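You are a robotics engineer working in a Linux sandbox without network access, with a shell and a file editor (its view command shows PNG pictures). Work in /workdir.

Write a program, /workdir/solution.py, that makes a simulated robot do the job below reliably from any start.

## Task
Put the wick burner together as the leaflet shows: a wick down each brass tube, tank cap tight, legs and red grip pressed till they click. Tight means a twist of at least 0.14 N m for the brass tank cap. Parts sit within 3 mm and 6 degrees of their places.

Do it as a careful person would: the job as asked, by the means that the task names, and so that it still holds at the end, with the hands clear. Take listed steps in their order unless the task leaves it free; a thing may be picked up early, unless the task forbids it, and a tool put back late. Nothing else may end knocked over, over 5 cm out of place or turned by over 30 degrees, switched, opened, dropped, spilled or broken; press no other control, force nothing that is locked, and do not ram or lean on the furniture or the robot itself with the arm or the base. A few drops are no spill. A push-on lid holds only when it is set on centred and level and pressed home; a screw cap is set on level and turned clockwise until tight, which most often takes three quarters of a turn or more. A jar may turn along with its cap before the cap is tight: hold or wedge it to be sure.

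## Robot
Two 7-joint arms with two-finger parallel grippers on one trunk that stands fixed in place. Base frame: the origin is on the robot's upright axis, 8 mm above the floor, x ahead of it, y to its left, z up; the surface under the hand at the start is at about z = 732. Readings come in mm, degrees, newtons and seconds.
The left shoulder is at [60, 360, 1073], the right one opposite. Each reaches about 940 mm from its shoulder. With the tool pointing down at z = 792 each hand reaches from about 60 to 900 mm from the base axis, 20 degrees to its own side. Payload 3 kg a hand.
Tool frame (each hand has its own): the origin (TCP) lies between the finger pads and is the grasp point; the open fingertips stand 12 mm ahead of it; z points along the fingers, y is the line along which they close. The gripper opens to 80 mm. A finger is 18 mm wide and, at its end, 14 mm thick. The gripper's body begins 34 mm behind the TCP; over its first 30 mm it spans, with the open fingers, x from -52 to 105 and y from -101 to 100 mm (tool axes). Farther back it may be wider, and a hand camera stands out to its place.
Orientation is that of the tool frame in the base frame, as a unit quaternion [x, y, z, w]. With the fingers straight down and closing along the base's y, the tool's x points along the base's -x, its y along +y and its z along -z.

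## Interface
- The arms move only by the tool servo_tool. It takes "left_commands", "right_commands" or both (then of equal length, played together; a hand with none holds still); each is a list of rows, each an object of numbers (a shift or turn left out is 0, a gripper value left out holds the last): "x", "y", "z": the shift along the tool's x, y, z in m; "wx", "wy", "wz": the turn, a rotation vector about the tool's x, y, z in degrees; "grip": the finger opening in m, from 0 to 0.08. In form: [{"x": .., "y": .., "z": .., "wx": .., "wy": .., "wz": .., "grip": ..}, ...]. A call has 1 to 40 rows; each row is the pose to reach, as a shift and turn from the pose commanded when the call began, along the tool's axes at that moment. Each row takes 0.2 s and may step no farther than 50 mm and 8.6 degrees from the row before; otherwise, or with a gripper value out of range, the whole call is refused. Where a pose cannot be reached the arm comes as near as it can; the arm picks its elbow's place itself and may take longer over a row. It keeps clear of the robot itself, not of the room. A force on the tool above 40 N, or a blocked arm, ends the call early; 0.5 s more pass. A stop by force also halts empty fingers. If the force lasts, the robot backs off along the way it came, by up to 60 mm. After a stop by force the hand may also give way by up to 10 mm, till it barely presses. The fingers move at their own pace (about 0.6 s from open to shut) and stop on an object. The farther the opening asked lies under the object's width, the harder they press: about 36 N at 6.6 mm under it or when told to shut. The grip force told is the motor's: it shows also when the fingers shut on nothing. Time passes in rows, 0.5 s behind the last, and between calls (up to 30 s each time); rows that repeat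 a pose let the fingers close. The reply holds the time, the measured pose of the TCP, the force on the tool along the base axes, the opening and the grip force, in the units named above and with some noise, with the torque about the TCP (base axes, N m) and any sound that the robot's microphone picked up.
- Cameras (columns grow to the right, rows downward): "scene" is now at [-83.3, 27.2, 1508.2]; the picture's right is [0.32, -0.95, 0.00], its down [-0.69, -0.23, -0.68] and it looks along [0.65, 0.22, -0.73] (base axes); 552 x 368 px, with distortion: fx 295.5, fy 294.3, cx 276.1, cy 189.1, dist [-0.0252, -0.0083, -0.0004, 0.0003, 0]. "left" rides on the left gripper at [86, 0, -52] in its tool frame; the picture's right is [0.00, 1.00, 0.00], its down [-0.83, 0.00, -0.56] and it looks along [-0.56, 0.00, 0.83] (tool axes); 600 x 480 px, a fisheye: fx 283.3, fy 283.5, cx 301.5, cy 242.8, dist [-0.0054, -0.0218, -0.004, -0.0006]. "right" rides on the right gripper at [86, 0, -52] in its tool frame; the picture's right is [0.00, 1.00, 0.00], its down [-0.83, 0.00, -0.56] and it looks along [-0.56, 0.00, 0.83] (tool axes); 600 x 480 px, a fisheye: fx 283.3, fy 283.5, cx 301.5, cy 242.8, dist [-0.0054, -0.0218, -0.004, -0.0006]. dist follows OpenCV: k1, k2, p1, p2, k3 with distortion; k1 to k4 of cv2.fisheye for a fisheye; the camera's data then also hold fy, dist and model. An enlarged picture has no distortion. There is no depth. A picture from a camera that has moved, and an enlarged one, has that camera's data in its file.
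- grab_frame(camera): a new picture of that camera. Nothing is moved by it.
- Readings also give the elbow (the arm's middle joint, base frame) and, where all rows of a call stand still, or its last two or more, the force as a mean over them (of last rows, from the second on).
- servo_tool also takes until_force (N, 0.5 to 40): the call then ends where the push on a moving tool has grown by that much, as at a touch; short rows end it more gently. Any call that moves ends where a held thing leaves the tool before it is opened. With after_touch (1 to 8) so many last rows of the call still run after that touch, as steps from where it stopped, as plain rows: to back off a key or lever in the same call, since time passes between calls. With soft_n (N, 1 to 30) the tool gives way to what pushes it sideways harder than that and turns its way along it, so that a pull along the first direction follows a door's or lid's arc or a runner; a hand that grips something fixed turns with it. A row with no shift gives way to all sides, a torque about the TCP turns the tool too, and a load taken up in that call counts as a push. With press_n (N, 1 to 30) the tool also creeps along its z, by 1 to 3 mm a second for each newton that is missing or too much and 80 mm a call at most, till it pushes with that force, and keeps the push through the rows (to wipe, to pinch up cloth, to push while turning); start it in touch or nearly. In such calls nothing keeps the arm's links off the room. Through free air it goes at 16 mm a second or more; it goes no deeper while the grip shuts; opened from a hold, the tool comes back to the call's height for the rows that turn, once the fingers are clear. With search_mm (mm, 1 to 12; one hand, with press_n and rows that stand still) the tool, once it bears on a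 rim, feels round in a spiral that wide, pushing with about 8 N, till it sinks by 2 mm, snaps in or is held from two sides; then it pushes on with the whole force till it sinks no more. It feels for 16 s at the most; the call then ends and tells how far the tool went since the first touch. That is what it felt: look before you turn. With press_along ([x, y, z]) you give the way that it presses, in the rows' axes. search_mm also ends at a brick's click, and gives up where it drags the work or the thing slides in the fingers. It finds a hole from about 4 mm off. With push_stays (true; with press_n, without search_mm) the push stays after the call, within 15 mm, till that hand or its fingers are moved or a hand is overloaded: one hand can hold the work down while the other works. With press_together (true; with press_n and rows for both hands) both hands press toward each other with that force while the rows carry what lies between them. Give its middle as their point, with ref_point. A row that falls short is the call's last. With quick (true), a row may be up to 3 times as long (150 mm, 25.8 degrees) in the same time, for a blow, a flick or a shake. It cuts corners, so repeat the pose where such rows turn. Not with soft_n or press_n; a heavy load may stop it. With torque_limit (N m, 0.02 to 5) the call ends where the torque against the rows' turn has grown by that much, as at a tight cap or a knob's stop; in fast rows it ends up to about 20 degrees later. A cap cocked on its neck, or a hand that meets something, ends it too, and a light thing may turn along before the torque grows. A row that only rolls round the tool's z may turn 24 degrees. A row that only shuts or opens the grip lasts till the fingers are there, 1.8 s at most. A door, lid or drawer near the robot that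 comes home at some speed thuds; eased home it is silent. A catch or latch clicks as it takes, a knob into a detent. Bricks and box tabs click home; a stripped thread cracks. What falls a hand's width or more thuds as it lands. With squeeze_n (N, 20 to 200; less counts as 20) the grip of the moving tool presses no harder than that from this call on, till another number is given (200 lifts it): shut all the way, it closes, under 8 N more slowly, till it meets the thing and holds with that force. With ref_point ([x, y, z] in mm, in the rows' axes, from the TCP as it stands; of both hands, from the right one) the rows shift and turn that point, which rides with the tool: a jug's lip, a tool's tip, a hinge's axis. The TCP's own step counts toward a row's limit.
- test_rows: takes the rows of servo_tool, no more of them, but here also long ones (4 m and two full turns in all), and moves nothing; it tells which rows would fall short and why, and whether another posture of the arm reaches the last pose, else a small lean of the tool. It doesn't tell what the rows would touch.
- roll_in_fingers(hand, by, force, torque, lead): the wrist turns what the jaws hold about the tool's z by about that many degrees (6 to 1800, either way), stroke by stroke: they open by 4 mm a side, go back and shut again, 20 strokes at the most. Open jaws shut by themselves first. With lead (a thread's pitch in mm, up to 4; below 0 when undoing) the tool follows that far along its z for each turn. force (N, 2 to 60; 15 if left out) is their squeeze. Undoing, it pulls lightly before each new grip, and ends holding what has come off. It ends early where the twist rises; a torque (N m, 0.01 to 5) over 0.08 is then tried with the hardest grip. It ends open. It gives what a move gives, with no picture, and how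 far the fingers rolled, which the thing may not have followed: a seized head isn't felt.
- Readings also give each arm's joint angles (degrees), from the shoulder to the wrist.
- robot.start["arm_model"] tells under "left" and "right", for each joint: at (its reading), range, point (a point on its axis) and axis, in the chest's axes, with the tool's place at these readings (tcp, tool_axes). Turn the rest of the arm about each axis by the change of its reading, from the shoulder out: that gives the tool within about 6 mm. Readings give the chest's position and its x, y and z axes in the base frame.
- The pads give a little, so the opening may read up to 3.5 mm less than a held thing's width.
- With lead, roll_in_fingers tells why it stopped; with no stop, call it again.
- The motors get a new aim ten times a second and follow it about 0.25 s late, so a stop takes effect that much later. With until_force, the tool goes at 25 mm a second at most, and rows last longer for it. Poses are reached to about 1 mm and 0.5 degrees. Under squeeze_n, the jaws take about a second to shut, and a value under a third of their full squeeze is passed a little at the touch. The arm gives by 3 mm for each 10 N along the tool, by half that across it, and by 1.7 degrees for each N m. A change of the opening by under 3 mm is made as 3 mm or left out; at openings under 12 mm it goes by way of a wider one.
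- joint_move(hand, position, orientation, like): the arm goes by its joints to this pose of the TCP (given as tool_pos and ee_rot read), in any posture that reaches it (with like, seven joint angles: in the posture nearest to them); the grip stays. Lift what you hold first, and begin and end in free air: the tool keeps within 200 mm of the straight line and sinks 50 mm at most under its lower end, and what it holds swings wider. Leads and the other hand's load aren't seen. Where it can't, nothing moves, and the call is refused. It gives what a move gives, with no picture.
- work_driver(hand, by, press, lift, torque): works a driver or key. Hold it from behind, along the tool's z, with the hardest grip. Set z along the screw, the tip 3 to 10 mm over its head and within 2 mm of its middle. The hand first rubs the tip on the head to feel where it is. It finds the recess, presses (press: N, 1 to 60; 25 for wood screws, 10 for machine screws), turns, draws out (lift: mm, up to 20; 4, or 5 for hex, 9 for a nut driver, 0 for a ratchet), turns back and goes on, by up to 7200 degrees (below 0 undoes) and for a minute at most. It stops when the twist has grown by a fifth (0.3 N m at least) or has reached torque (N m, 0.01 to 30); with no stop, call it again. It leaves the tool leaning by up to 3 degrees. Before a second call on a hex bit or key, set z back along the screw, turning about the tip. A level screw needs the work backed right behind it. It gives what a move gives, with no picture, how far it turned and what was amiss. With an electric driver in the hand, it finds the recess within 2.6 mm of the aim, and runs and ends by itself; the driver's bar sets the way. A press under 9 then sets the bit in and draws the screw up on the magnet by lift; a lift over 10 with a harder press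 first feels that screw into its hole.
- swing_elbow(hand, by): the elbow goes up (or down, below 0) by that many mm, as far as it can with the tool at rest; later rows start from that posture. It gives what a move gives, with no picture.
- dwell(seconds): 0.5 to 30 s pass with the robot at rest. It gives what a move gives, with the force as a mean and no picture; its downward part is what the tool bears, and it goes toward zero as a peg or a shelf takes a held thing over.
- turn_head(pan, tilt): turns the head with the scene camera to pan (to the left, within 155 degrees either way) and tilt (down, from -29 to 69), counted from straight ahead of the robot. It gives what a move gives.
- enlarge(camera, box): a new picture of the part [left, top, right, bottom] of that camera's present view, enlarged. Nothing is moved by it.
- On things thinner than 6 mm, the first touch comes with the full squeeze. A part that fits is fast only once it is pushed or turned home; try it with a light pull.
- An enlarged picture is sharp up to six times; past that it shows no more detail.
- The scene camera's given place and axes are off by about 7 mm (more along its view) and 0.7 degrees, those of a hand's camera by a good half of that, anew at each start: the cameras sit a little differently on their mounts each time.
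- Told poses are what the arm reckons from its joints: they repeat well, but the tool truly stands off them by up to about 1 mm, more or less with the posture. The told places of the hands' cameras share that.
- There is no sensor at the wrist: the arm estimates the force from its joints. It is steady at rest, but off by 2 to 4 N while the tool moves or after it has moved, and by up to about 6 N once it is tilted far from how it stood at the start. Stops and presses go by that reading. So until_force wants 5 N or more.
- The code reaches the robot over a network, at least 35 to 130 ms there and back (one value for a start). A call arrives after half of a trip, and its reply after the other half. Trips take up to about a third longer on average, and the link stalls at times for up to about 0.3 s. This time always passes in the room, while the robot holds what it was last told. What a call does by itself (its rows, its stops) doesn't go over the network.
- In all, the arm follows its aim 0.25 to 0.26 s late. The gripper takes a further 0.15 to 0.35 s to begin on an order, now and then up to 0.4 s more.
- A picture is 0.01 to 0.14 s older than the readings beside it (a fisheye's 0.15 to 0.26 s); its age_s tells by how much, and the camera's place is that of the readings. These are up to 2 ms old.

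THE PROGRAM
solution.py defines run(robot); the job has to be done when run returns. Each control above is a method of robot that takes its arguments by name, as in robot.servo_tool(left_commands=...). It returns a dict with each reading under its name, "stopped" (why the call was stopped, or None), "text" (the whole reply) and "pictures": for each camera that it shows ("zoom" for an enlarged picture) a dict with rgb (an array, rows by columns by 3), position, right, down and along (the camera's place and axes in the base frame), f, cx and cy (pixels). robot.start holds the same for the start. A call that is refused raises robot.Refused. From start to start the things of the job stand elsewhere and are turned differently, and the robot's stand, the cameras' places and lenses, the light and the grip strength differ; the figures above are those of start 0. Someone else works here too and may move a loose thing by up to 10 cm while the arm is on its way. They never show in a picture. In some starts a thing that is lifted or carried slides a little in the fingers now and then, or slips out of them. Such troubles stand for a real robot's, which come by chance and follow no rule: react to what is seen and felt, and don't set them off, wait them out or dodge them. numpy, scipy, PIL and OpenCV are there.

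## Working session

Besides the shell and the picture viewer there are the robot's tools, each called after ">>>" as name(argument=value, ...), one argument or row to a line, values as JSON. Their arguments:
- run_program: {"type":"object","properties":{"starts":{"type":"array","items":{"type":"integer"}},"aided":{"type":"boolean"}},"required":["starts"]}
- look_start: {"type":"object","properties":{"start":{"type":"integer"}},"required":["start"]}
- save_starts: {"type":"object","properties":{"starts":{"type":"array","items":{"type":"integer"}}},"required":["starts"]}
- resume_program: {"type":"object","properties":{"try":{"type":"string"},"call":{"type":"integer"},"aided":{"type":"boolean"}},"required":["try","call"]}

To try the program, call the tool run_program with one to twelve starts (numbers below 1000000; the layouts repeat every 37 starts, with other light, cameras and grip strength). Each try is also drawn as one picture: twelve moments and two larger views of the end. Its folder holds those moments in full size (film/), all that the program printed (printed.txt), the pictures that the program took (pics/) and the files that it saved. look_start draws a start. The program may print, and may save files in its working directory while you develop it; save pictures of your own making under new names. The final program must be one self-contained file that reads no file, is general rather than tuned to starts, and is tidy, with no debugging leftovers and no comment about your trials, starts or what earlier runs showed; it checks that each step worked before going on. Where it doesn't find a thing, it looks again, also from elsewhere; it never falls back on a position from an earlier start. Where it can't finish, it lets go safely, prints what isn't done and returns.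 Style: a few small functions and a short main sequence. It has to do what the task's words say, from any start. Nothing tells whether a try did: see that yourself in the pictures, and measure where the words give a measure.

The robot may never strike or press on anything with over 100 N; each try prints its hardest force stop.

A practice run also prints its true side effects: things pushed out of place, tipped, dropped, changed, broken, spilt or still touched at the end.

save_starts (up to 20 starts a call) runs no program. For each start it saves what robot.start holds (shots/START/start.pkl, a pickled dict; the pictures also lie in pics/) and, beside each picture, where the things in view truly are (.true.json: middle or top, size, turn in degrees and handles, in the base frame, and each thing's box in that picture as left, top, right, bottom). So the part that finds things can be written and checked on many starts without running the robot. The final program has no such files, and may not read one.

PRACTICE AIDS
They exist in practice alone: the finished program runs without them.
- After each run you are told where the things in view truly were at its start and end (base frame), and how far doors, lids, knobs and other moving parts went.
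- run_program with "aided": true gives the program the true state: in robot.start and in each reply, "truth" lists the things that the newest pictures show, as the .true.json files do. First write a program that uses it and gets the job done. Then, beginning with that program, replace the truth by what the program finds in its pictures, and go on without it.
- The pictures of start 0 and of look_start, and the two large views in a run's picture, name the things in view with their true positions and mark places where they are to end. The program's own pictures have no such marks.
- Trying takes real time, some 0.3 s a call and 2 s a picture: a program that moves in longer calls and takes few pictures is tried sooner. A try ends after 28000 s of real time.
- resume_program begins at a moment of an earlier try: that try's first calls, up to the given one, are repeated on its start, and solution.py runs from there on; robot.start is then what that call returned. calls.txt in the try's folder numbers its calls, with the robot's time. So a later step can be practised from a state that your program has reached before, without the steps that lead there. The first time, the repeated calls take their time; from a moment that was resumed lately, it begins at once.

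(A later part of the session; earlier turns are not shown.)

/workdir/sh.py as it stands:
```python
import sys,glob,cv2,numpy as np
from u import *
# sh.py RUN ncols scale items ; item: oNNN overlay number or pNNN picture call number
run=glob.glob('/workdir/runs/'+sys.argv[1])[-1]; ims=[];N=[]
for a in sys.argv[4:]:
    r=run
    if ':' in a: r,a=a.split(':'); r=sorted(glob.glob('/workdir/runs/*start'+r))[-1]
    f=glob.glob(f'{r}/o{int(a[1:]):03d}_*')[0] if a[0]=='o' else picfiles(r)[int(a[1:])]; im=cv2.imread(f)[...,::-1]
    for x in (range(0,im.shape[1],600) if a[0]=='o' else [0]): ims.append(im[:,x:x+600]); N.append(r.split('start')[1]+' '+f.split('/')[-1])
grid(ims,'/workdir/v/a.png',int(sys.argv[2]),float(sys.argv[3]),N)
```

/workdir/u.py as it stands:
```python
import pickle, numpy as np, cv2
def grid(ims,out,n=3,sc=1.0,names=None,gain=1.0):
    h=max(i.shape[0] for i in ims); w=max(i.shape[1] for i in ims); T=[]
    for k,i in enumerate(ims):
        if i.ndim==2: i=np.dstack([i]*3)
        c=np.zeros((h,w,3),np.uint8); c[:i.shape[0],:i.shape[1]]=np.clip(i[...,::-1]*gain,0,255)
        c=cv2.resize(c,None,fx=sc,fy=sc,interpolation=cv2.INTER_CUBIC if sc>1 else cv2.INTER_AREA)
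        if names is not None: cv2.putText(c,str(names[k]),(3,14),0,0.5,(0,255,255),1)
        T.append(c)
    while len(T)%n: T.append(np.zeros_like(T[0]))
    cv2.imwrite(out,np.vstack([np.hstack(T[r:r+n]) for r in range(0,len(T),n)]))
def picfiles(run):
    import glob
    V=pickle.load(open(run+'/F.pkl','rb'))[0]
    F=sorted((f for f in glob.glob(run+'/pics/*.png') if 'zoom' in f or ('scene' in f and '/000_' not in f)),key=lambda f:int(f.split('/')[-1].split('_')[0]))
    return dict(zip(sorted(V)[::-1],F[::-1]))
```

>>> run_program(
  starts=[39,48,64,56,61,43,92,95,91,83,96,87],
)

```text
start 39: the program ran to its end; ended at 1338 s after 630 calls; force stops 0; side effects: none; picture: runs/022_start39/film.png
truly, at the start (base frame, mm): wick burner tank middle [740.0, -202.0, 779.0], turned -177.0 degrees; cotton wick middle [591.0, 218.0, 770.0], turned -1.0 degrees; cotton wick middle [621.0, 218.0, 770.0], turned -1.0 degrees; cotton wick middle [651.0, 217.0, 770.0], turned -1.0 degrees; cotton wick middle [681.0, 217.0, 770.0], turned -1.0 degrees; cotton wick middle [711.0, 217.0, 770.0], turned -1.0 degrees; cotton wick middle [741.0, 216.0, 770.0], turned -1.0 degrees; cotton wick middle [771.0, 216.0, 770.0], turned -1.0 degrees; cotton wick middle [801.0, 215.0, 770.0], turned -1.0 degrees; small pierced sleeve middle [539.0, -554.0, 773.0], turned -15.0 degrees; large pierced sleeve middle [738.0, -426.0, 777.0], turned 179.0 degrees; burner jacket middle [734.0, -576.0, 789.0], turned 179.0 degrees; flame spreader middle [613.0, -439.0, 759.0], turned 179.0 degrees; pan ring middle [763.0, 97.0, 757.0], turned -179.0 degrees; burner leg middle [580.0, -629.0, 823.0], turned 179.0 degrees; burner leg middle [630.0, -629.0, 823.0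], turned 179.0 degrees
truly, at the end (base frame, mm): wick burner tank middle [742.0, -203.0, 779.0], turned -177.0 degrees; cotton wick middle [782.0, -218.0, 808.0], turned -67.0 degrees; cotton wick middle [759.0, -242.0, 808.0], turned -58.0 degrees; cotton wick middle [781.0, -184.0, 808.0], turned -28.0 degrees; cotton wick middle [727.0, -243.0, 808.0], turned -21.0 degrees; cotton wick middle [756.0, -162.0, 808.0], turned 2.0 degrees; cotton wick middle [704.0, -222.0, 808.0], turned -17.0 degrees; cotton wick middle [724.0, -164.0, 808.0], turned -17.0 degrees; cotton wick middle [701.0, -189.0, 808.0], turned -27.0 degrees; small pierced sleeve middle [741.0, -204.0, 847.0], turned -5.0 degrees; large pierced sleeve middle [742.0, -203.0, 847.0], turned -137.0 degrees; burner jacket middle [742.0, -203.0, 859.0], turned -148.0 degrees; flame spreader middle [742.0, -203.0, 886.0], turned -157.0 degrees; pan ring middle [733.0, -199.0, 923.0], turned 63.0 degrees; burner leg middle [825.0, -148.0, 854.0], turned -163.0 degrees; burner leg middle [652.0, -158.0, 854.0], turned -145.0 degrees
The burner is assembled.

start 48: the program ran to its end; ended at 1809 s after 817 calls; force stops 0; side effects: none; picture: runs/022_start48/film.png
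truly, at the start (base frame, mm): wick burner tank middle [706.0, -219.0, 792.0], turned -88.0 degrees; cotton wick middle [591.0, 196.0, 783.0], turned 3.0 degrees; cotton wick middle [621.0, 198.0, 783.0], turned 3.0 degrees; cotton wick middle [651.0, 199.0, 783.0], turned 3.0 degrees; cotton wick middle [681.0, 201.0, 783.0], turned 3.0 degrees; cotton wick middle [711.0, 203.0, 783.0], turned 3.0 degrees; cotton wick middle [741.0, 205.0, 783.0], turned 3.0 degrees; cotton wick middle [771.0, 207.0, 783.0], turned 3.0 degrees; cotton wick middle [801.0, 208.0, 783.0], turned 3.0 degrees; small pierced sleeve middle [593.0, -588.0, 786.0], turned 108.0 degrees; large pierced sleeve middle [778.0, -428.0, 790.0], turned -177.0 degrees; burner jacket middle [784.0, -578.0, 802.0], turned -177.0 degrees; flame spreader middle [645.0, -476.0, 771.0], turned -41.0 degrees; pan ring middle [747.0, 56.0, 770.0], turned -63.0 degrees; burner leg middle [634.0, -641.0, 835.0], turned -177.0 degrees; burner leg middle [684.0, -639.0, 835.0], turned -177.0 degrees
truly, at the end (base frame, mm): wick burner tank middle [707.0, -219.0, 792.0], turned -88.0 degrees; cotton wick middle [725.0, -258.0, 821.0], turned -59.0 degrees; cotton wick middle [748.0, -234.0, 821.0], turned -24.0 degrees; cotton wick middle [746.0, -201.0, 821.0], turned -24.0 degrees; cotton wick middle [693.0, -259.0, 821.0], turned -45.0 degrees; cotton wick middle [722.0, -178.0, 821.0], turned -3.0 degrees; cotton wick middle [668.0, -236.0, 821.0], turned -47.0 degrees; cotton wick middle [689.0, -179.0, 821.0], turned -23.0 degrees; cotton wick middle [667.0, -203.0, 821.0], turned -35.0 degrees; small pierced sleeve middle [707.0, -220.0, 860.0], turned 115.0 degrees; large pierced sleeve middle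 [708.0, -220.0, 860.0], turned 168.0 degrees; burner jacket middle [707.0, -219.0, 872.0], turned -155.0 degrees; flame spreader middle [708.0, -219.0, 898.0], turned -8.0 degrees; pan ring middle [702.0, -212.0, 936.0], turned 32.0 degrees; burner leg middle [807.0, -215.0, 866.0], turned -94.0 degrees; burner leg middle [661.0, -307.0, 866.0], turned -125.0 degrees
501 the burner is not where it should be
533 the burner is not where it should be
565 the burner is not where it should be
597 the burner is not where it should be
629 the burner is not where it should be
661 the burner is not where it should be
The burner is assembled.

start 64: the program ran to its end; ended at 1453 s after 743 calls; force stops 0; side effects: none; picture: runs/022_start64/film.png
truly, at the start (base frame, mm): wick burner tank middle [775.0, -163.0, 790.0], turned -79.0 degrees; cotton wick middle [567.0, 238.0, 781.0], turned 9.0 degrees; cotton wick middle [596.0, 243.0, 781.0], turned 9.0 degrees; cotton wick middle [626.0, 248.0, 781.0], turned 9.0 degrees; cotton wick middle [655.0, 252.0, 781.0], turned 9.0 degrees; cotton wick middle [685.0, 257.0, 781.0], turned 9.0 degrees; cotton wick middle [715.0, 262.0, 781.0], turned 9.0 degrees; cotton wick middle [744.0, 267.0, 781.0], turned 9.0 degrees; cotton wick middle [774.0, 272.0, 781.0], turned 9.0 degrees; small pierced sleeve middle [730.0, -478.0, 788.0], turned -169.0 degrees; large pierced sleeve middle [831.0, -367.0, 788.0], turned -169.0 degrees; burner jacket middle [857.0, -514.0, 800.0], turned -169.0 degrees; flame spreader middle [711.0, -405.0, 769.0], turned -169.0 degrees; pan ring middle [645.0, 65.0, 768.0], turned -85.0 degrees; burner leg middle [718.0, -597.0, 833.0], turned -169.0 degrees; burner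 leg middle [767.0, -588.0, 833.0], turned -169.0 degrees
truly, at the end (base frame, mm): wick burner tank middle [776.0, -164.0, 790.0], turned -80.0 degrees; cotton wick middle [798.0, -201.0, 819.0], turned -81.0 degrees; cotton wick middle [812.0, -142.0, 819.0], turned -70.0 degrees; cotton wick middle [767.0, -207.0, 819.0], turned -62.0 degrees; cotton wick middle [817.0, -174.0, 819.0], turned -35.0 degrees; cotton wick middle [734.0, -155.0, 819.0], turned -49.0 degrees; cotton wick middle [753.0, -128.0, 819.0], turned -39.0 degrees; cotton wick middle [739.0, -188.0, 819.0], turned -4.0 degrees; cotton wick middle [786.0, -123.0, 819.0], turned 4.0 degrees; small pierced sleeve middle [775.0, -165.0, 858.0], turned -129.0 degrees; large pierced sleeve middle [776.0, -165.0, 858.0], turned -152.0 degrees; burner jacket middle [775.0, -165.0, 870.0], turned -161.0 degrees; flame spreader middle [777.0, -164.0, 896.0], turned -148.0 degrees; pan ring middle [785.0, -163.0, 934.0], turned -80.0 degrees; burner leg middle [874.0, -147.0, 865.0], turned -127.0 degrees; burner leg middle [742.0, -258.0, 865.0], turned -106.0 degrees
100 there is no way to bring the wick to its place
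The burner is assembled.

start 56: the program ran to its end; ended at 1753 s after 769 calls; force stops 0; side effects: none; picture: runs/022_start56/film.png
truly, at the start (base frame, mm): wick burner tank middle [707.0, -70.0, 787.0], turned -79.0 degrees; cotton wick middle [498.0, 330.0, 778.0], turned 11.0 degrees; cotton wick middle [527.0, 336.0, 778.0], turned 11.0 degrees; cotton wick middle [557.0, 342.0, 778.0], turned 11.0 degrees; cotton wick middle [586.0, 348.0, 778.0], turned 11.0 degrees; cotton wick middle [615.0, 354.0, 778.0], turned 11.0 degrees; cotton wick middle [645.0, 359.0, 778.0], turned 11.0 degrees; cotton wick middle [674.0, 365.0, 778.0], turned 11.0 degrees; cotton wick middle [704.0, 371.0, 778.0], turned 11.0 degrees; small pierced sleeve middle [710.0, -382.0, 785.0], turned -166.0 degrees; large pierced sleeve middle [805.0, -266.0, 785.0], turned -166.0 degrees; burner jacket middle [839.0, -412.0, 797.0], turned -166.0 degrees; flame spreader middle [687.0, -310.0, 767.0], turned -166.0 degrees; pan ring middle [633.0, 188.0, 765.0], turned -169.0 degrees; burner leg middle [703.0, -502.0, 831.0], turned -166.0 degrees; burner leg middle [751.0, -490.0, 831.0], turned -166.0 degrees
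truly, at the end (base frame, mm): wick burner tank middle [709.0, -71.0, 787.0], turned -79.0 degrees; cotton wick middle [717.0, -29.0, 816.0], turned -46.0 degrees; cotton wick middle [674.0, -95.0, 816.0], turned -29.0 degrees; cotton wick middle [685.0, -36.0, 816.0], turned -19.0 degrees; cotton wick middle [667.0, -62.0, 816.0], turned -29.0 degrees; cotton wick middle [744.0, -47.0, 816.0], turned 4.0 degrees; cotton wick middle [751.0, -79.0, 816.0], turned 4.0 degrees; cotton wick middle [733.0, -106.0, 816.0], turned -20.0 degrees; cotton wick middle [700.0, -112.0, 816.0], turned -16.0 degrees; small pierced sleeve middle [709.0, -71.0, 855.0], turned -96.0 degrees; large pierced sleeve middle [709.0, -70.0, 855.0], turned -164.0 degrees; burner jacket middle [710.0, -69.0, 867.0], turned -133.0 degrees; flame spreader middle [709.0, -71.0, 894.0], turned -155.0 degrees; pan ring middle [705.0, -80.0, 931.0], turned 161.0 degrees; burner leg middle [807.0, -52.0, 862.0], turned -96.0 degrees; burner leg middle [676.0, -165.0, 862.0], turned -115.0 degrees
487 the burner is not where it should be
519 the burner is not where it should be
551 the burner is not where it should be
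583 the burner is not where it should be
615 the burner is not where it should be
The burner is assembled.

start 61: the program ran to its end; ended at 1694 s after 697 calls; force stops 0; side effects: none; picture: runs/022_start61/film.png
truly, at the start (base frame, mm): wick burner tank middle [627.0, -316.0, 778.0], turned -103.0 degrees; cotton wick middle [607.0, 122.0, 769.0], turned -13.0 degrees; cotton wick middle [636.0, 116.0, 769.0], turned -13.0 degrees; cotton wick middle [665.0, 109.0, 769.0], turned -13.0 degrees; cotton wick middle [694.0, 102.0, 769.0], turned -13.0 degrees; cotton wick middle [723.0, 95.0, 769.0], turned -13.0 degrees; cotton wick middle [753.0, 88.0, 769.0], turned -13.0 degrees; cotton wick middle [782.0, 81.0, 769.0], turned -13.0 degrees; cotton wick middle [811.0, 74.0, 769.0], turned -13.0 degrees; small pierced sleeve middle [473.0, -598.0, 776.0], turned 167.0 degrees; large pierced sleeve middle [610.0, -538.0, 776.0], turned 167.0 degrees; burner jacket middle [574.0, -684.0, 788.0], turned 167.0 degrees; flame spreader middle [485.0, -524.0, 758.0], turned 167.0 degrees; pan ring middle [735.0, -80.0, 756.0], turned -21.0 degrees; burner leg middle [413.0, -702.0, 822.0], turned 167.0 degrees; burner leg middle [461.0, -713.0, 822.0], turned 167.0 degrees
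truly, at the end (base frame, mm): wick burner tank middle [625.0, -318.0, 778.0], turned -104.0 degrees; cotton wick middle [599.0, -352.0, 807.0], turned -8.0 degrees; cotton wick middle [631.0, -360.0, 807.0], turned -58.0 degrees; cotton wick middle [659.0, -343.0, 807.0], turned -57.0 degrees; cotton wick middle [667.0, -312.0, 807.0], turned -58.0 degrees; cotton wick middle [651.0, -283.0, 807.0], turned -33.0 degrees; cotton wick middle [619.0, -275.0, 807.0], turned -4.0 degrees; cotton wick middle [583.0, -324.0, 807.0], turned -75.0 degrees; cotton wick middle [591.0, -292.0, 807.0], turned -48.0 degrees; small pierced sleeve middle [625.0, -318.0, 846.0], turned -107.0 degrees; large pierced sleeve middle [626.0, -318.0, 846.0], turned 173.0 degrees; burner jacket middle [568.0, -631.0, 788.0], turned 176.0 degrees; flame spreader middle [626.0, -318.0, 885.0], turned -167.0 degrees; pan ring middle [735.0, -80.0, 756.0], turned -21.0 degrees; burner leg middle [413.0, -702.0, 822.0], turned 167.0 degrees; burner leg middle [461.0, -713.0, 822.0], turned 167.0 degrees
204 the wick is not where it should be
386 something is in the way at the tank cap
406 something is in the way at the tank cap
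607 the burner is not where it should be
639 the burner is not where it should be
654 the jacket is not where it should be
671 there is no way to bring the jacket to its place
675 there is no way to bring the jacket to its place
679 there is no way to bring the jacket to its place
683 there is no way to bring the jacket to its place
687 there is no way to bring the jacket to its place
691 there is no way to bring the jacket to its place
695 there is no way to bring the jacket to its place
Stopped: there is no way to bring the jacket to its place. Not done: jacket, leg, pan ring.

start 43: the program ran to its end; ended at 1328 s after 649 calls; force stops 0; side effects: none; picture: runs/022_start43/film.png
truly, at the start (base frame, mm): wick burner tank middle [657.0, -345.0, 781.0], turned -98.0 degrees; cotton wick middle [601.0, 84.0, 772.0], turned -8.0 degrees; cotton wick middle [630.0, 79.0, 772.0], turned -8.0 degrees; cotton wick middle [660.0, 75.0, 772.0], turned -8.0 degrees; cotton wick middle [690.0, 71.0, 772.0], turned -8.0 degrees; cotton wick middle [719.0, 67.0, 772.0], turned -8.0 degrees; cotton wick middle [749.0, 62.0, 772.0], turned -8.0 degrees; cotton wick middle [779.0, 58.0, 772.0], turned -8.0 degrees; cotton wick middle [809.0, 54.0, 772.0], turned -8.0 degrees; small pierced sleeve middle [519.0, -653.0, 779.0], turned 149.0 degrees; large pierced sleeve middle [665.0, -573.0, 779.0], turned 172.0 degrees; burner jacket middle [643.0, -721.0, 791.0], turned 172.0 degrees; flame spreader middle [539.0, -571.0, 760.0], turned 172.0 degrees; pan ring middle [619.0, -89.0, 759.0], turned 86.0 degrees; burner leg middle [484.0, -755.0, 824.0], turned 172.0 degrees; burner leg middle [533.0, -762.0, 824.0], turned 172.0 degrees
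truly, at the end (base frame, mm): wick burner tank middle [658.0, -347.0, 781.0], turned -99.0 degrees; cotton wick middle [647.0, -305.0, 810.0], turned -46.0 degrees; cotton wick middle [621.0, -325.0, 810.0], turned -46.0 degrees; cotton wick middle [615.0, -357.0, 810.0], turned -44.0 degrees; cotton wick middle [699.0, -336.0, 810.0], turned -35.0 degrees; cotton wick middle [636.0, -383.0, 810.0], turned -32.0 degrees; cotton wick middle [694.0, -369.0, 810.0], turned -35.0 degrees; cotton wick middle [669.0, -388.0, 810.0], turned -21.0 degrees; cotton wick middle [679.0, -310.0, 810.0], turned -65.0 degrees; small pierced sleeve middle [658.0, -347.0, 849.0], turned -160.0 degrees; large pierced sleeve middle [658.0, -347.0, 849.0], turned -178.0 degrees; burner jacket middle [658.0, -347.0, 861.0], turned -157.0 degrees; flame spreader middle [658.0, -347.0, 887.0], turned -166.0 degrees; pan ring middle [654.0, -338.0, 925.0], turned 22.0 degrees; burner leg middle [621.0, -254.0, 855.0], turned -135.0 degrees; burner leg middle [595.0, -425.0, 855.0], turned -125.0 degrees
The burner is assembled.

start 92: the program ran to its end; ended at 1259 s after 607 calls; force stops 0; side effects: none; picture: runs/022_start92/film.png
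truly, at the start (base frame, mm): wick burner tank middle [646.0, -377.0, 787.0], turned -102.0 degrees; cotton wick middle [592.0, 62.0, 778.0], turned -6.0 degrees; cotton wick middle [622.0, 59.0, 778.0], turned -6.0 degrees; cotton wick middle [652.0, 56.0, 778.0], turned -6.0 degrees; cotton wick middle [682.0, 53.0, 778.0], turned -6.0 degrees; cotton wick middle [712.0, 50.0, 778.0], turned -6.0 degrees; cotton wick middle [742.0, 47.0, 778.0], turned -6.0 degrees; cotton wick middle [772.0, 44.0, 778.0], turned -6.0 degrees; cotton wick middle [801.0, 41.0, 778.0], turned -6.0 degrees; small pierced sleeve middle [504.0, -648.0, 785.0], turned 169.0 degrees; large pierced sleeve middle [639.0, -582.0, 785.0], turned 169.0 degrees; burner jacket middle [608.0, -729.0, 797.0], turned 169.0 degrees; flame spreader middle [472.0, -564.0, 767.0], turned -7.0 degrees; pan ring middle [712.0, -108.0, 765.0], turned 64.0 degrees; burner leg middle [447.0, -754.0, 831.0], turned 169.0 degrees; burner leg middle [496.0, -763.0, 831.0], turned 169.0 degrees
truly, at the end (base frame, mm): wick burner tank middle [647.0, -377.0, 787.0], turned -102.0 degrees; cotton wick middle [655.0, -418.0, 816.0], turned -46.0 degrees; cotton wick middle [683.0, -401.0, 816.0], turned -46.0 degrees; cotton wick middle [689.0, -369.0, 816.0], turned -46.0 degrees; cotton wick middle [622.0, -412.0, 816.0], turned -37.0 degrees; cotton wick middle [611.0, -352.0, 816.0], turned -38.0 degrees; cotton wick middle [605.0, -384.0, 816.0], turned -38.0 degrees; cotton wick middle [640.0, -334.0, 816.0], turned -58.0 degrees; cotton wick middle [672.0, -342.0, 816.0], turned -58.0 degrees; small pierced sleeve middle [647.0, -377.0, 855.0], turned -123.0 degrees; large pierced sleeve middle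 [647.0, -377.0, 855.0], turned -154.0 degrees; burner jacket middle [647.0, -377.0, 867.0], turned -173.0 degrees; flame spreader middle [647.0, -377.0, 894.0], turned 21.0 degrees; pan ring middle [644.0, -368.0, 931.0], turned 18.0 degrees; burner leg middle [616.0, -282.0, 862.0], turned -124.0 degrees; burner leg middle [580.0, -451.0, 862.0], turned -121.0 degrees
The burner is assembled.

start 95: the program ran to its end; ended at 1524 s after 688 calls; force stops 1, the hardest at 40 N; side effects: none; picture: runs/022_start95/film.png
truly, at the start (base frame, mm): wick burner tank middle [731.0, -300.0, 782.0], turned -89.0 degrees; cotton wick middle [562.0, 104.0, 773.0], turned 1.0 degrees; cotton wick middle [592.0, 104.0, 773.0], turned 1.0 degrees; cotton wick middle [622.0, 105.0, 773.0], turned 1.0 degrees; cotton wick middle [652.0, 105.0, 773.0], turned 1.0 degrees; cotton wick middle [682.0, 106.0, 773.0], turned 1.0 degrees; cotton wick middle [712.0, 106.0, 773.0], turned 1.0 degrees; cotton wick middle [742.0, 106.0, 773.0], turned 1.0 degrees; cotton wick middle [772.0, 107.0, 773.0], turned 1.0 degrees; small pierced sleeve middle [542.0, -640.0, 778.0], turned 172.0 degrees; large pierced sleeve middle [727.0, -536.0, 780.0], turned -179.0 degrees; burner jacket middle [727.0, -686.0, 792.0], turned -179.0 degrees; flame spreader middle [602.0, -553.0, 762.0], turned -179.0 degrees; pan ring middle [618.0, -51.0, 760.0], turned -82.0 degrees; burner leg middle [575.0, -743.0, 826.0], turned -179.0 degrees; burner leg middle [625.0, -743.0, 826.0], turned -179.0 degrees
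truly, at the end (base frame, mm): wick burner tank middle [732.0, -301.0, 782.0], turned -90.0 degrees; cotton wick middle [749.0, -262.0, 811.0], turned -26.0 degrees; cotton wick middle [771.0, -285.0, 811.0], turned -26.0 degrees; cotton wick middle [772.0, -318.0, 811.0], turned -36.0 degrees; cotton wick middle [715.0, -342.0, 811.0], turned -36.0 degrees; cotton wick middle [749.0, -341.0, 811.0], turned -36.0 degrees; cotton wick middle [693.0, -318.0, 811.0], turned -36.0 degrees; cotton wick middle [693.0, -285.0, 811.0], turned -55.0 degrees; cotton wick middle [716.0, -262.0, 811.0], turned -12.0 degrees; small pierced sleeve middle [733.0, -301.0, 850.0], turned 176.0 degrees; large pierced sleeve middle [733.0, -301.0, 850.0], turned -178.0 degrees; burner jacket middle [732.0, -301.0, 862.0], turned -171.0 degrees; flame spreader middle [734.0, -302.0, 889.0], turned 171.0 degrees; pan ring middle [741.0, -301.0, 926.0], turned -90.0 degrees; burner leg middle [682.0, -215.0, 857.0], turned -170.0 degrees; burner leg middle [682.0, -388.0, 857.0], turned -117.0 degrees
502 the burner is not where it should be
534 the burner is not where it should be
The burner is assembled.

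start 91: the program ran to its end; ended at 2060 s after 1093 calls; force stops 0; side effects: none; picture: runs/022_start91/film.png
truly, at the start (base frame, mm): wick burner tank middle [732.0, -151.0, 781.0], turned -82.0 degrees; cotton wick middle [539.0, 250.0, 772.0], turned 9.0 degrees; cotton wick middle [569.0, 255.0, 772.0], turned 9.0 degrees; cotton wick middle [599.0, 259.0, 772.0], turned 9.0 degrees; cotton wick middle [628.0, 264.0, 772.0], turned 9.0 degrees; cotton wick middle [658.0, 268.0, 772.0], turned 9.0 degrees; cotton wick middle [688.0, 273.0, 772.0], turned 9.0 degrees; cotton wick middle [717.0, 277.0, 772.0], turned 9.0 degrees; cotton wick middle [747.0, 281.0, 772.0], turned 9.0 degrees; small pierced sleeve middle [683.0, -468.0, 779.0], turned -171.0 degrees; large pierced sleeve middle [788.0, -362.0, 779.0], turned -171.0 degrees; burner jacket middle [808.0, -510.0, 791.0], turned -171.0 degrees; flame spreader middle [667.0, -395.0, 761.0], turned -171.0 degrees; pan ring middle [640.0, 112.0, 759.0], turned 116.0 degrees; burner leg middle [665.0, -587.0, 825.0], turned -171.0 degrees; burner leg middle [715.0, -580.0, 825.0], turned -171.0 degrees
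truly, at the end (base frame, mm): wick burner tank middle [734.0, -152.0, 781.0], turned -81.0 degrees; cotton wick middle [724.0, -194.0, 810.0], turned -2.0 degrees; cotton wick middle [757.0, -188.0, 810.0], turned 158.0 degrees; cotton wick middle [776.0, -161.0, 810.0], turned -63.0 degrees; cotton wick middle [697.0, -174.0, 810.0], turned -64.0 degrees; cotton wick middle [743.0, -109.0, 810.0], turned 13.0 degrees; cotton wick middle [692.0, -141.0, 810.0], turned -25.0 degrees; cotton wick middle [712.0, -115.0, 810.0], turned -23.0 degrees; cotton wick middle [771.0, -129.0, 810.0], turned -10.0 degrees; small pierced sleeve middle [734.0, -152.0, 849.0], turned -98.0 degrees; large pierced sleeve middle [734.0, -152.0, 849.0], turned -165.0 degrees; burner jacket middle [734.0, -151.0, 861.0], turned -154.0 degrees; flame spreader middle [735.0, -152.0, 888.0], turned -144.0 degrees; pan ring middle [728.0, -145.0, 925.0], turned 38.0 degrees; burner leg middle [833.0, -136.0, 856.0], turned -87.0 degrees; burner leg middle [697.0, -245.0, 856.0], turned -111.0 degrees
96 there is no way to bring the wick to its place
249 there is no way to bring the wick to its place
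745 the burner is not where it should be
777 the burner is not where it should be
809 the burner is not where it should be
841 the burner is not where it should be
873 the burner is not where it should be
905 the burner is not where it should be
937 the burner is not where it should be
The burner is assembled.

start 83: the program ran to its end; ended at 1484 s after 690 calls; force stops 0; side effects: none; picture: runs/022_start83/film.png
truly, at the start (base frame, mm): wick burner tank middle [705.0, -309.0, 780.0], turned -88.0 degrees; cotton wick middle [582.0, 115.0, 771.0], turned -3.0 degrees; cotton wick middle [612.0, 114.0, 771.0], turned -3.0 degrees; cotton wick middle [642.0, 112.0, 771.0], turned -3.0 degrees; cotton wick middle [672.0, 111.0, 771.0], turned -3.0 degrees; cotton wick middle [702.0, 109.0, 771.0], turned -3.0 degrees; cotton wick middle [732.0, 108.0, 771.0], turned -3.0 degrees; cotton wick middle [762.0, 106.0, 771.0], turned -3.0 degrees; cotton wick middle [792.0, 105.0, 771.0], turned -3.0 degrees; small pierced sleeve middle [626.0, -625.0, 778.0], turned 180.0 degrees; large pierced sleeve middle [746.0, -535.0, 778.0], turned 180.0 degrees; burner jacket middle [744.0, -685.0, 790.0], turned 180.0 degrees; flame spreader middle [621.0, -550.0, 760.0], turned 180.0 degrees; pan ring middle [679.0, -56.0, 758.0], turned 177.0 degrees; burner leg middle [591.0, -740.0, 824.0], turned 180.0 degrees; burner leg middle [641.0, -740.0, 824.0], turned 180.0 degrees
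truly, at the end (base frame, mm): wick burner tank middle [706.0, -310.0, 780.0], turned -88.0 degrees; cotton wick middle [689.0, -271.0, 809.0], turned -25.0 degrees; cotton wick middle [666.0, -294.0, 809.0], turned -37.0 degrees; cotton wick middle [666.0, -327.0, 809.0], turned -36.0 degrees; cotton wick middle [746.0, -292.0, 809.0], turned -38.0 degrees; cotton wick middle [746.0, -325.0, 809.0], turned -40.0 degrees; cotton wick middle [690.0, -349.0, 809.0], turned -51.0 degrees; cotton wick middle [721.0, -270.0, 809.0], turned -13.0 degrees; cotton wick middle [724.0, -348.0, 809.0], turned -31.0 degrees; small pierced sleeve middle [705.0, -310.0, 848.0], turned -119.0 degrees; large pierced sleeve middle [706.0, -310.0, 848.0], turned 163.0 degrees; burner jacket middle [706.0, -309.0, 860.0], turned -171.0 degrees; flame spreader middle [707.0, -310.0, 887.0], turned -159.0 degrees; pan ring middle [702.0, -318.0, 924.0], turned 152.0 degrees; burner leg middle [659.0, -398.0, 855.0], turned -110.0 degrees; burner leg middle [806.0, -306.0, 855.0], turned -38.0 degrees
274 the red grip is not where it should be
534 the burner is not where it should be
The burner is assembled.

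start 96: the program ran to its end; ended at 1580 s after 715 calls; force stops 0; side effects: none; picture: runs/022_start96/film.png
truly, at the start (base frame, mm): wick burner tank middle [703.0, 39.0, 789.0], turned -96.0 degrees; cotton wick middle [688.0, 465.0, 780.0], turned -10.0 degrees; cotton wick middle [717.0, 459.0, 780.0], turned -10.0 degrees; cotton wick middle [747.0, 454.0, 780.0], turned -10.0 degrees; cotton wick middle [776.0, 449.0, 780.0], turned -10.0 degrees; cotton wick middle [806.0, 443.0, 780.0], turned -10.0 degrees; cotton wick middle [835.0, 438.0, 780.0], turned -10.0 degrees; cotton wick middle [865.0, 432.0, 780.0], turned -10.0 degrees; small pierced sleeve middle [561.0, -256.0, 787.0], turned 170.0 degrees; large pierced sleeve middle [695.0, -189.0, 787.0], turned 170.0 degrees; burner jacket middle [666.0, -336.0, 799.0], turned 170.0 degrees; flame spreader middle [569.0, -181.0, 769.0], turned 170.0 degrees; pan ring middle [759.0, 304.0, 767.0], turned 66.0 degrees; burner leg middle [506.0, -363.0, 833.0], turned 170.0 degrees; burner leg middle [555.0, -372.0, 833.0], turned 170.0 degrees; burner leg middle [538.0, -325.0, 833.0], turned 170.0 degrees
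truly, at the end (base frame, mm): wick burner tank middle [704.0, 40.0, 789.0], turned -96.0 degrees; cotton wick middle [746.0, 52.0, 818.0], turned -47.0 degrees; cotton wick middle [684.0, 2.0, 818.0], turned -47.0 degrees; cotton wick middle [692.0, 81.0, 818.0], turned -47.0 degrees; cotton wick middle [663.0, 28.0, 818.0], turned -47.0 degrees; cotton wick middle [666.0, 60.0, 818.0], turned -49.0 degrees; small pierced sleeve middle [704.0, 40.0, 857.0], turned -167.0 degrees; large pierced sleeve middle [705.0, 39.0, 857.0], turned -155.0 degrees; burner jacket middle [704.0, 41.0, 869.0], turned -136.0 degrees; flame spreader middle [705.0, 40.0, 896.0], turned -177.0 degrees; pan ring middle [700.0, 48.0, 933.0], turned 24.0 degrees; burner leg middle [664.0, 131.0, 864.0], turned -117.0 degrees; burner leg middle [645.0, -41.0, 864.0], turned -158.0 degrees; burner leg middle [803.0, 29.0, 864.0], turned -26.0 degrees; brass tank cap middle [744.0, -52.0, 802.0], turned -80.0 degrees; red lever grip middle [605.0, 51.0, 811.0], turned -92.0 degrees
471 the burner is not where it should be
508 the burner is not where it should be
545 the burner is not where it should be
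The burner is assembled.

start 87: the program ran to its end; ended at 1558 s after 743 calls; force stops 0; side effects: none; picture: runs/022_start87/film.png
truly, at the start (base frame, mm): wick burner tank middle [711.0, -271.0, 786.0], turned -87.0 degrees; cotton wick middle [533.0, 148.0, 777.0], turned 3.0 degrees; cotton wick middle [563.0, 149.0, 777.0], turned 3.0 degrees; cotton wick middle [593.0, 151.0, 777.0], turned 3.0 degrees; cotton wick middle [623.0, 153.0, 777.0], turned 3.0 degrees; cotton wick middle [653.0, 155.0, 777.0], turned 3.0 degrees; cotton wick middle [683.0, 157.0, 777.0], turned 3.0 degrees; cotton wick middle [713.0, 158.0, 777.0], turned 3.0 degrees; cotton wick middle [743.0, 160.0, 777.0], turned 3.0 degrees; small pierced sleeve middle [616.0, -574.0, 784.0], turned -176.0 degrees; large pierced sleeve middle [729.0, -476.0, 784.0], turned -176.0 degrees; burner jacket middle [737.0, -626.0, 796.0], turned -176.0 degrees; flame spreader middle [606.0, -500.0, 765.0], turned -176.0 degrees; pan ring middle [599.0, 2.0, 764.0], turned 166.0 degrees; burner leg middle [589.0, -691.0, 829.0], turned -176.0 degrees; burner leg middle [638.0, -688.0, 829.0], turned -176.0 degrees
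truly, at the end (base frame, mm): wick burner tank middle [712.0, -269.0, 786.0], turned -87.0 degrees; cotton wick middle [726.0, -228.0, 815.0], turned -73.0 degrees; cotton wick middle [673.0, -288.0, 815.0], turned -67.0 degrees; cotton wick middle [751.0, -251.0, 815.0], turned -23.0 degrees; cotton wick middle [753.0, -283.0, 815.0], turned -33.0 degrees; cotton wick middle [671.0, -255.0, 815.0], turned -12.0 degrees; cotton wick middle [699.0, -310.0, 815.0], turned -33.0 degrees; cotton wick middle [693.0, -231.0, 815.0], turned -43.0 degrees; cotton wick middle [731.0, -308.0, 815.0], turned -24.0 degrees; small pierced sleeve middle [712.0, -269.0, 854.0], turned -113.0 degrees; large pierced sleeve middle [712.0, -269.0, 854.0], turned -49.0 degrees; burner jacket middle [712.0, -269.0, 866.0], turned -169.0 degrees; flame spreader middle [712.0, -269.0, 892.0], turned -162.0 degrees; pan ring middle [708.0, -278.0, 930.0], turned 154.0 degrees; burner leg middle [657.0, -186.0, 860.0], turned 177.0 degrees; burner leg middle [668.0, -359.0, 860.0], turned -113.0 degrees
525 the burner is not where it should be
557 the burner is not where it should be
589 the burner is not where it should be
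The burner is assembled.
```

```bash
cd /workdir; cat lg.py; python3 lg.py 022_start48 478 535 | cut -c1-220; echo; python3 lg.py 022_start48 665 700 '^.{0,16}o[0-9]|CONF' | cut -c1-200
```

```text
import sys,re,glob
# lg.py START|RUN from to [regex]
a=sys.argv[1]; run=sorted(glob.glob('/workdir/runs/'+(a if '_' in a else '*start'+a)))[-1]; lo,hi=int(sys.argv[2]),int(sys.argv[3]); pat=sys.argv[4] if len(sys.argv)>4 else '.'
for l in open(run+'/log.txt'):
    m=re.match(r'\[(\d+) \d+s\]',l)
    if not m or not lo<=int(m[1])<=hi or not re.search(pat,l) or ("until_force': 10}" in l and 'stopped' not in l) or "'like'" in l or ("'strokes': '1'" in l and 'stopped' not in l): continue
    l=m[1]+l[m.end():]
    for x,y in [(r'stopped in row (\d+) \(\w+ hand\): ',r'row\1 '),('the force on the tool changed by as much as was asked','FORCE'),(r'; the commanded pose.*?(one|got)',''),(r"[{}',\"]",''),('until_force: ','uf'),(r'_measure',''),(r'hand: \w+ by.*?lead: 3','roll'),(r'(\d\.\d)\d(?=[^a-z]*(lean|rot|$))',r'\1') ,(r' +',' '),(r'\[ ','['),(r' \]',']')]:
        if 'lean|' in x and ']' in l: i=l.index(']'); l=l[:i]+re.sub(x,y,l[i:])
        else: l=re.sub(x,y,l)
    print(l.rstrip()[:260])
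482 o114 r68 [0.83] [783.7 -578.8 757.9] lean 0.0 d [0.7 1.4 0.5] rot [0. 0. -0.]
484 o115 r68 [0.79 0.76] [783.5 -578.7 757.8] lean 0.0 d [-0.2 0.0 -0.1] rot [0. 0. 0.]
486 r t1009 uf7 [760.8 -516.1 841.5] F [0.6 -1.1 0.4] op 12.0 0.0
487 r t1011 squeeze_n: 20 [760.9 -516.0 841.7] F [0.4 -1.3 0.5] op 2.7 19.5 [-17.5 46.0 6.2 84.5 -5.8 49.9 -29.5]
488 r t1013 squeeze_n: 200 [760.9 -516.0 841.7] F [0.6 -1.4 0.5] op 2.7 32.5 [-17.5 46.0 6.2 84.5 -5.8 49.9 -29.4]
492 o116_hold r68 [0.70] [706.8 -218.2 936.6] lean 0.2 d [2.4 1.4 -0.2] rot [-0.0 -0.0 0.]
493 o117 r122 [0.70] [705.2 -220.7 747.5] lean 0.0 d [-0.0 -0.4 -0.5] rot [0. 0. -0.1]
495 o118_hold r68 [0.75] [704.9 -220.7 844.1] lean 0.7 d [-0.3 0.0 -0.3] rot [-0.2 0.4 0.]
496 o119 r122 [0.25 0.72] [705.7 -219.8 747.9] lean 0.0 d [0.4 0.9 0.4] rot [0. 0. 0.1]
500 r t1047 uf6 [757.4 -516.7 842.1] F [0.7 -0.5 -0.4] op 2.7 33.7
501 SETBACK the burner is not where it should be
506 o120_burner r122 [0.69 0.68] [705.4 -219.8 748.6] lean 0.0
510 o121_inspect r68 [0.76 0.68] [783.8 -577.8 757.1] lean 0.8
510 plan jacket cost 15 hop 5+1 right w3 weak0 tilts [-1 0]
514 o122 r68 [0.72] [783.6 -578.5 756.9] lean 0.8 d [-0.1 -0.7 -0.2] rot [0.0 0.0 0.]
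516 o123 r68 [0.72 0.67] [783.7 -578.5 756.9] lean 0.8 d [0.1 0.0 -0.0] rot [-0.0 -0. -0.]
518 r t1095 uf7 [760.3 -516.2 841.2] F [1.0 -0.8 0.7] op 11.8 0.0
519 r t1097 squeeze_n: 20 [759.8 -516.6 841.0] F [1.0 -1.0 0.1] op 1.9 19.9 [-16.7 45.4 5.0 85.6 -4.0 48.4 -30.7]
520 r t1098 squeeze_n: 200 [759.8 -516.6 841.0] F [0.3 -0.7 1.0] op 1.9 32.5 [-16.8 45.4 5.0 85.7 -4.0 48.3 -30.7]
524 o124_hold r68 [0.73] [706.6 -218.8 932.5] lean 1.3 d [1.8 2.1 -6.3] rot [-0.2 1. -0.]
525 o125 r122 [0.69] [705.4 -220.9 747.2] lean 0.0 d [0.0 -1.1 -1.3] rot [0. 0. -0.0]
527 o126_hold r68 [0.76] [704.4 -221.2 844.6] lean 0.6 d [-0.7 -0.3 0.4] rot [-0.1 0.3 0.]
528 o127 r122 [0.23 0.72] [705.6 -220.0 748.1] lean 0.0 d [0.2 0.9 0.8] rot [0. 0. 0.3]
532 r t1133 uf6 [756.8 -518.3 846.9] F [1.0 0.1 -0.3] op 1.7 33.5
533 SETBACK the burner is not where it should be

666 o160_burner r122 [0.67 0.68] [705.6 -220.4 747.8] lean 0.0
670 o161_inspect r68 [0.80 0.64] [783.0 -584.6 755.3] lean 0.3
674 o162 r68 [0.78] [782.3 -583.9 756.1] lean 0.3 d [-0.6 0.6 0.7] rot [0. -0. 0.]
676 o163 r68 [0.74 0.66] [782.2 -583.4 757.2] lean 0.3 d [-0.1 0.5 1.1] rot [0. -0. 0.]
684 o164_hold r68 [0.78] [704.7 -221.9 937.0] lean 0.8 d [-1.0 -0.9 0.5] rot [-0.6 0.5 -0.]
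685 o165 r122 [0.71] [705.4 -220.1 747.2] lean 0.0 d [-0.1 0.2 -0.6] rot [0. 0. 0.1]
687 o166_hold r68 [0.77] [706.3 -219.8 843.8] lean 0.5 d [0.2 -0.1 0.3] rot [0.0 -0.1 0.]
688 o167 r122 [0.36 0.71] [705.4 -219.8 748.3] lean 0.0 d [-0.0 0.3 1.0] rot [0. 0. -0.1]
697 o168 r122 [0.40 0.74] [704.8 -220.6 746.9] lean 0.0 d [-0.5 -0.8 -1.3] rot [0. 0. 0.1]
697 o169_confirm r68 [0.75 0.78] [704.4 -220.4 826.5] lean 0.3
697 CONFIRM jacket [-0.77 -0.63 -1.74] 0.3 [0.7 0.7]
```

```bash
cd /workdir && python3 sh.py 022_start48 2 0.7 o117 o119; for s in 56 95 91 83 96 87 61; do echo == $s; python3 lg.py 022_start$s 0 2000 | grep -B3 "SETBACK the burner" | grep r122 | head -3 | cut -c1-120; done
```

```text
== 56
482 o118 r122 [0.27 0.69] [707.8 -71.6 742.7] lean 0.0 d [-0.1 0.2 -0.1] rot [0. 0. -0.3]
514 o126 r122 [0.26 0.69] [707.7 -71.3 742.5] lean 0.0 d [-0.5 0.5 -0.1] rot [0. 0. 0.0]
546 o134 r122 [0.24 0.68] [708.0 -71.5 742.7] lean 0.0 d [-0.1 0.3 -0.6] rot [0. 0. -0.1]
== 95
497 o122 r122 [0.27 0.66] [731.6 -301.3 738.0] lean 0.0 d [-0.4 -0.3 0.0] rot [0. 0. -0.2]
529 o130 r122 [0.28 0.68] [731.8 -301.5 738.0] lean 0.0 d [-0.2 -0.7 -0.4] rot [0. 0. -0.2]
== 91
740 o120 r122 [0.28 0.76] [733.1 -151.9 737.2] lean 0.0 d [0.0 0.9 -0.2] rot [0. 0. 0.1]
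772 o128 r122 [0.25 0.71] [733.1 -151.6 737.6] lean 0.0 d [-0.2 1.1 0.5] rot [0. 0. 0.4]
804 o136 r122 [0.28 0.73] [733.2 -151.9 736.8] lean 0.0 d [-0.0 1.1 0.3] rot [0. 0. 0.3]
== 83
529 o128 r122 [0.28 0.75] [705.7 -309.6 736.0] lean 0.0 d [0.6 -0.1 0.4] rot [0. 0. 0.0]
== 96
466 o118 r122 [0.29 0.73] [704. 39.7 744.8] lean 0.0 d [0.2 -0.1 -0.1] rot [0. 0. 0.1]
503 o126 r122 [0.28 0.71] [704.1 39.4 744.8] lean 0.0 d [0.3 -0.1 -0.6] rot [0. 0. -0.1]
540 o134 r122 [0.29 0.75] [703.8 39.7 744.7] lean 0.0 d [-0.2 -0.2 0.3] rot [0. 0. -0.0]
== 87
520 o119 r122 [0.28 0.64] [711.5 -270.4 741.2] lean 0.0 d [0.0 0.3 0.9] rot [0. 0. -0.1]
552 o127 r122 [0.26 0.64] [711.4 -270.5 741.5] lean 0.0 d [0.5 0.4 0.2] rot [0. 0. -0.0]
584 o135 r122 [0.27 0.63] [711.4 -270.2 741.0] lean 0.0 d [0.1 0.4 -0.7] rot [0. 0. 0.1]
== 61
602 o135 r122 [0.28 0.69] [625.7 -317.9 735.1] lean 0.0 d [-0.0 0.1 0.2] rot [0. 0. 0.1]
634 o143 r122 [0.26 0.71] [625.4 -318.1 735.1] lean 0.0 d [-0.2 0.1 0.2] rot [0. 0. 0.0]
```

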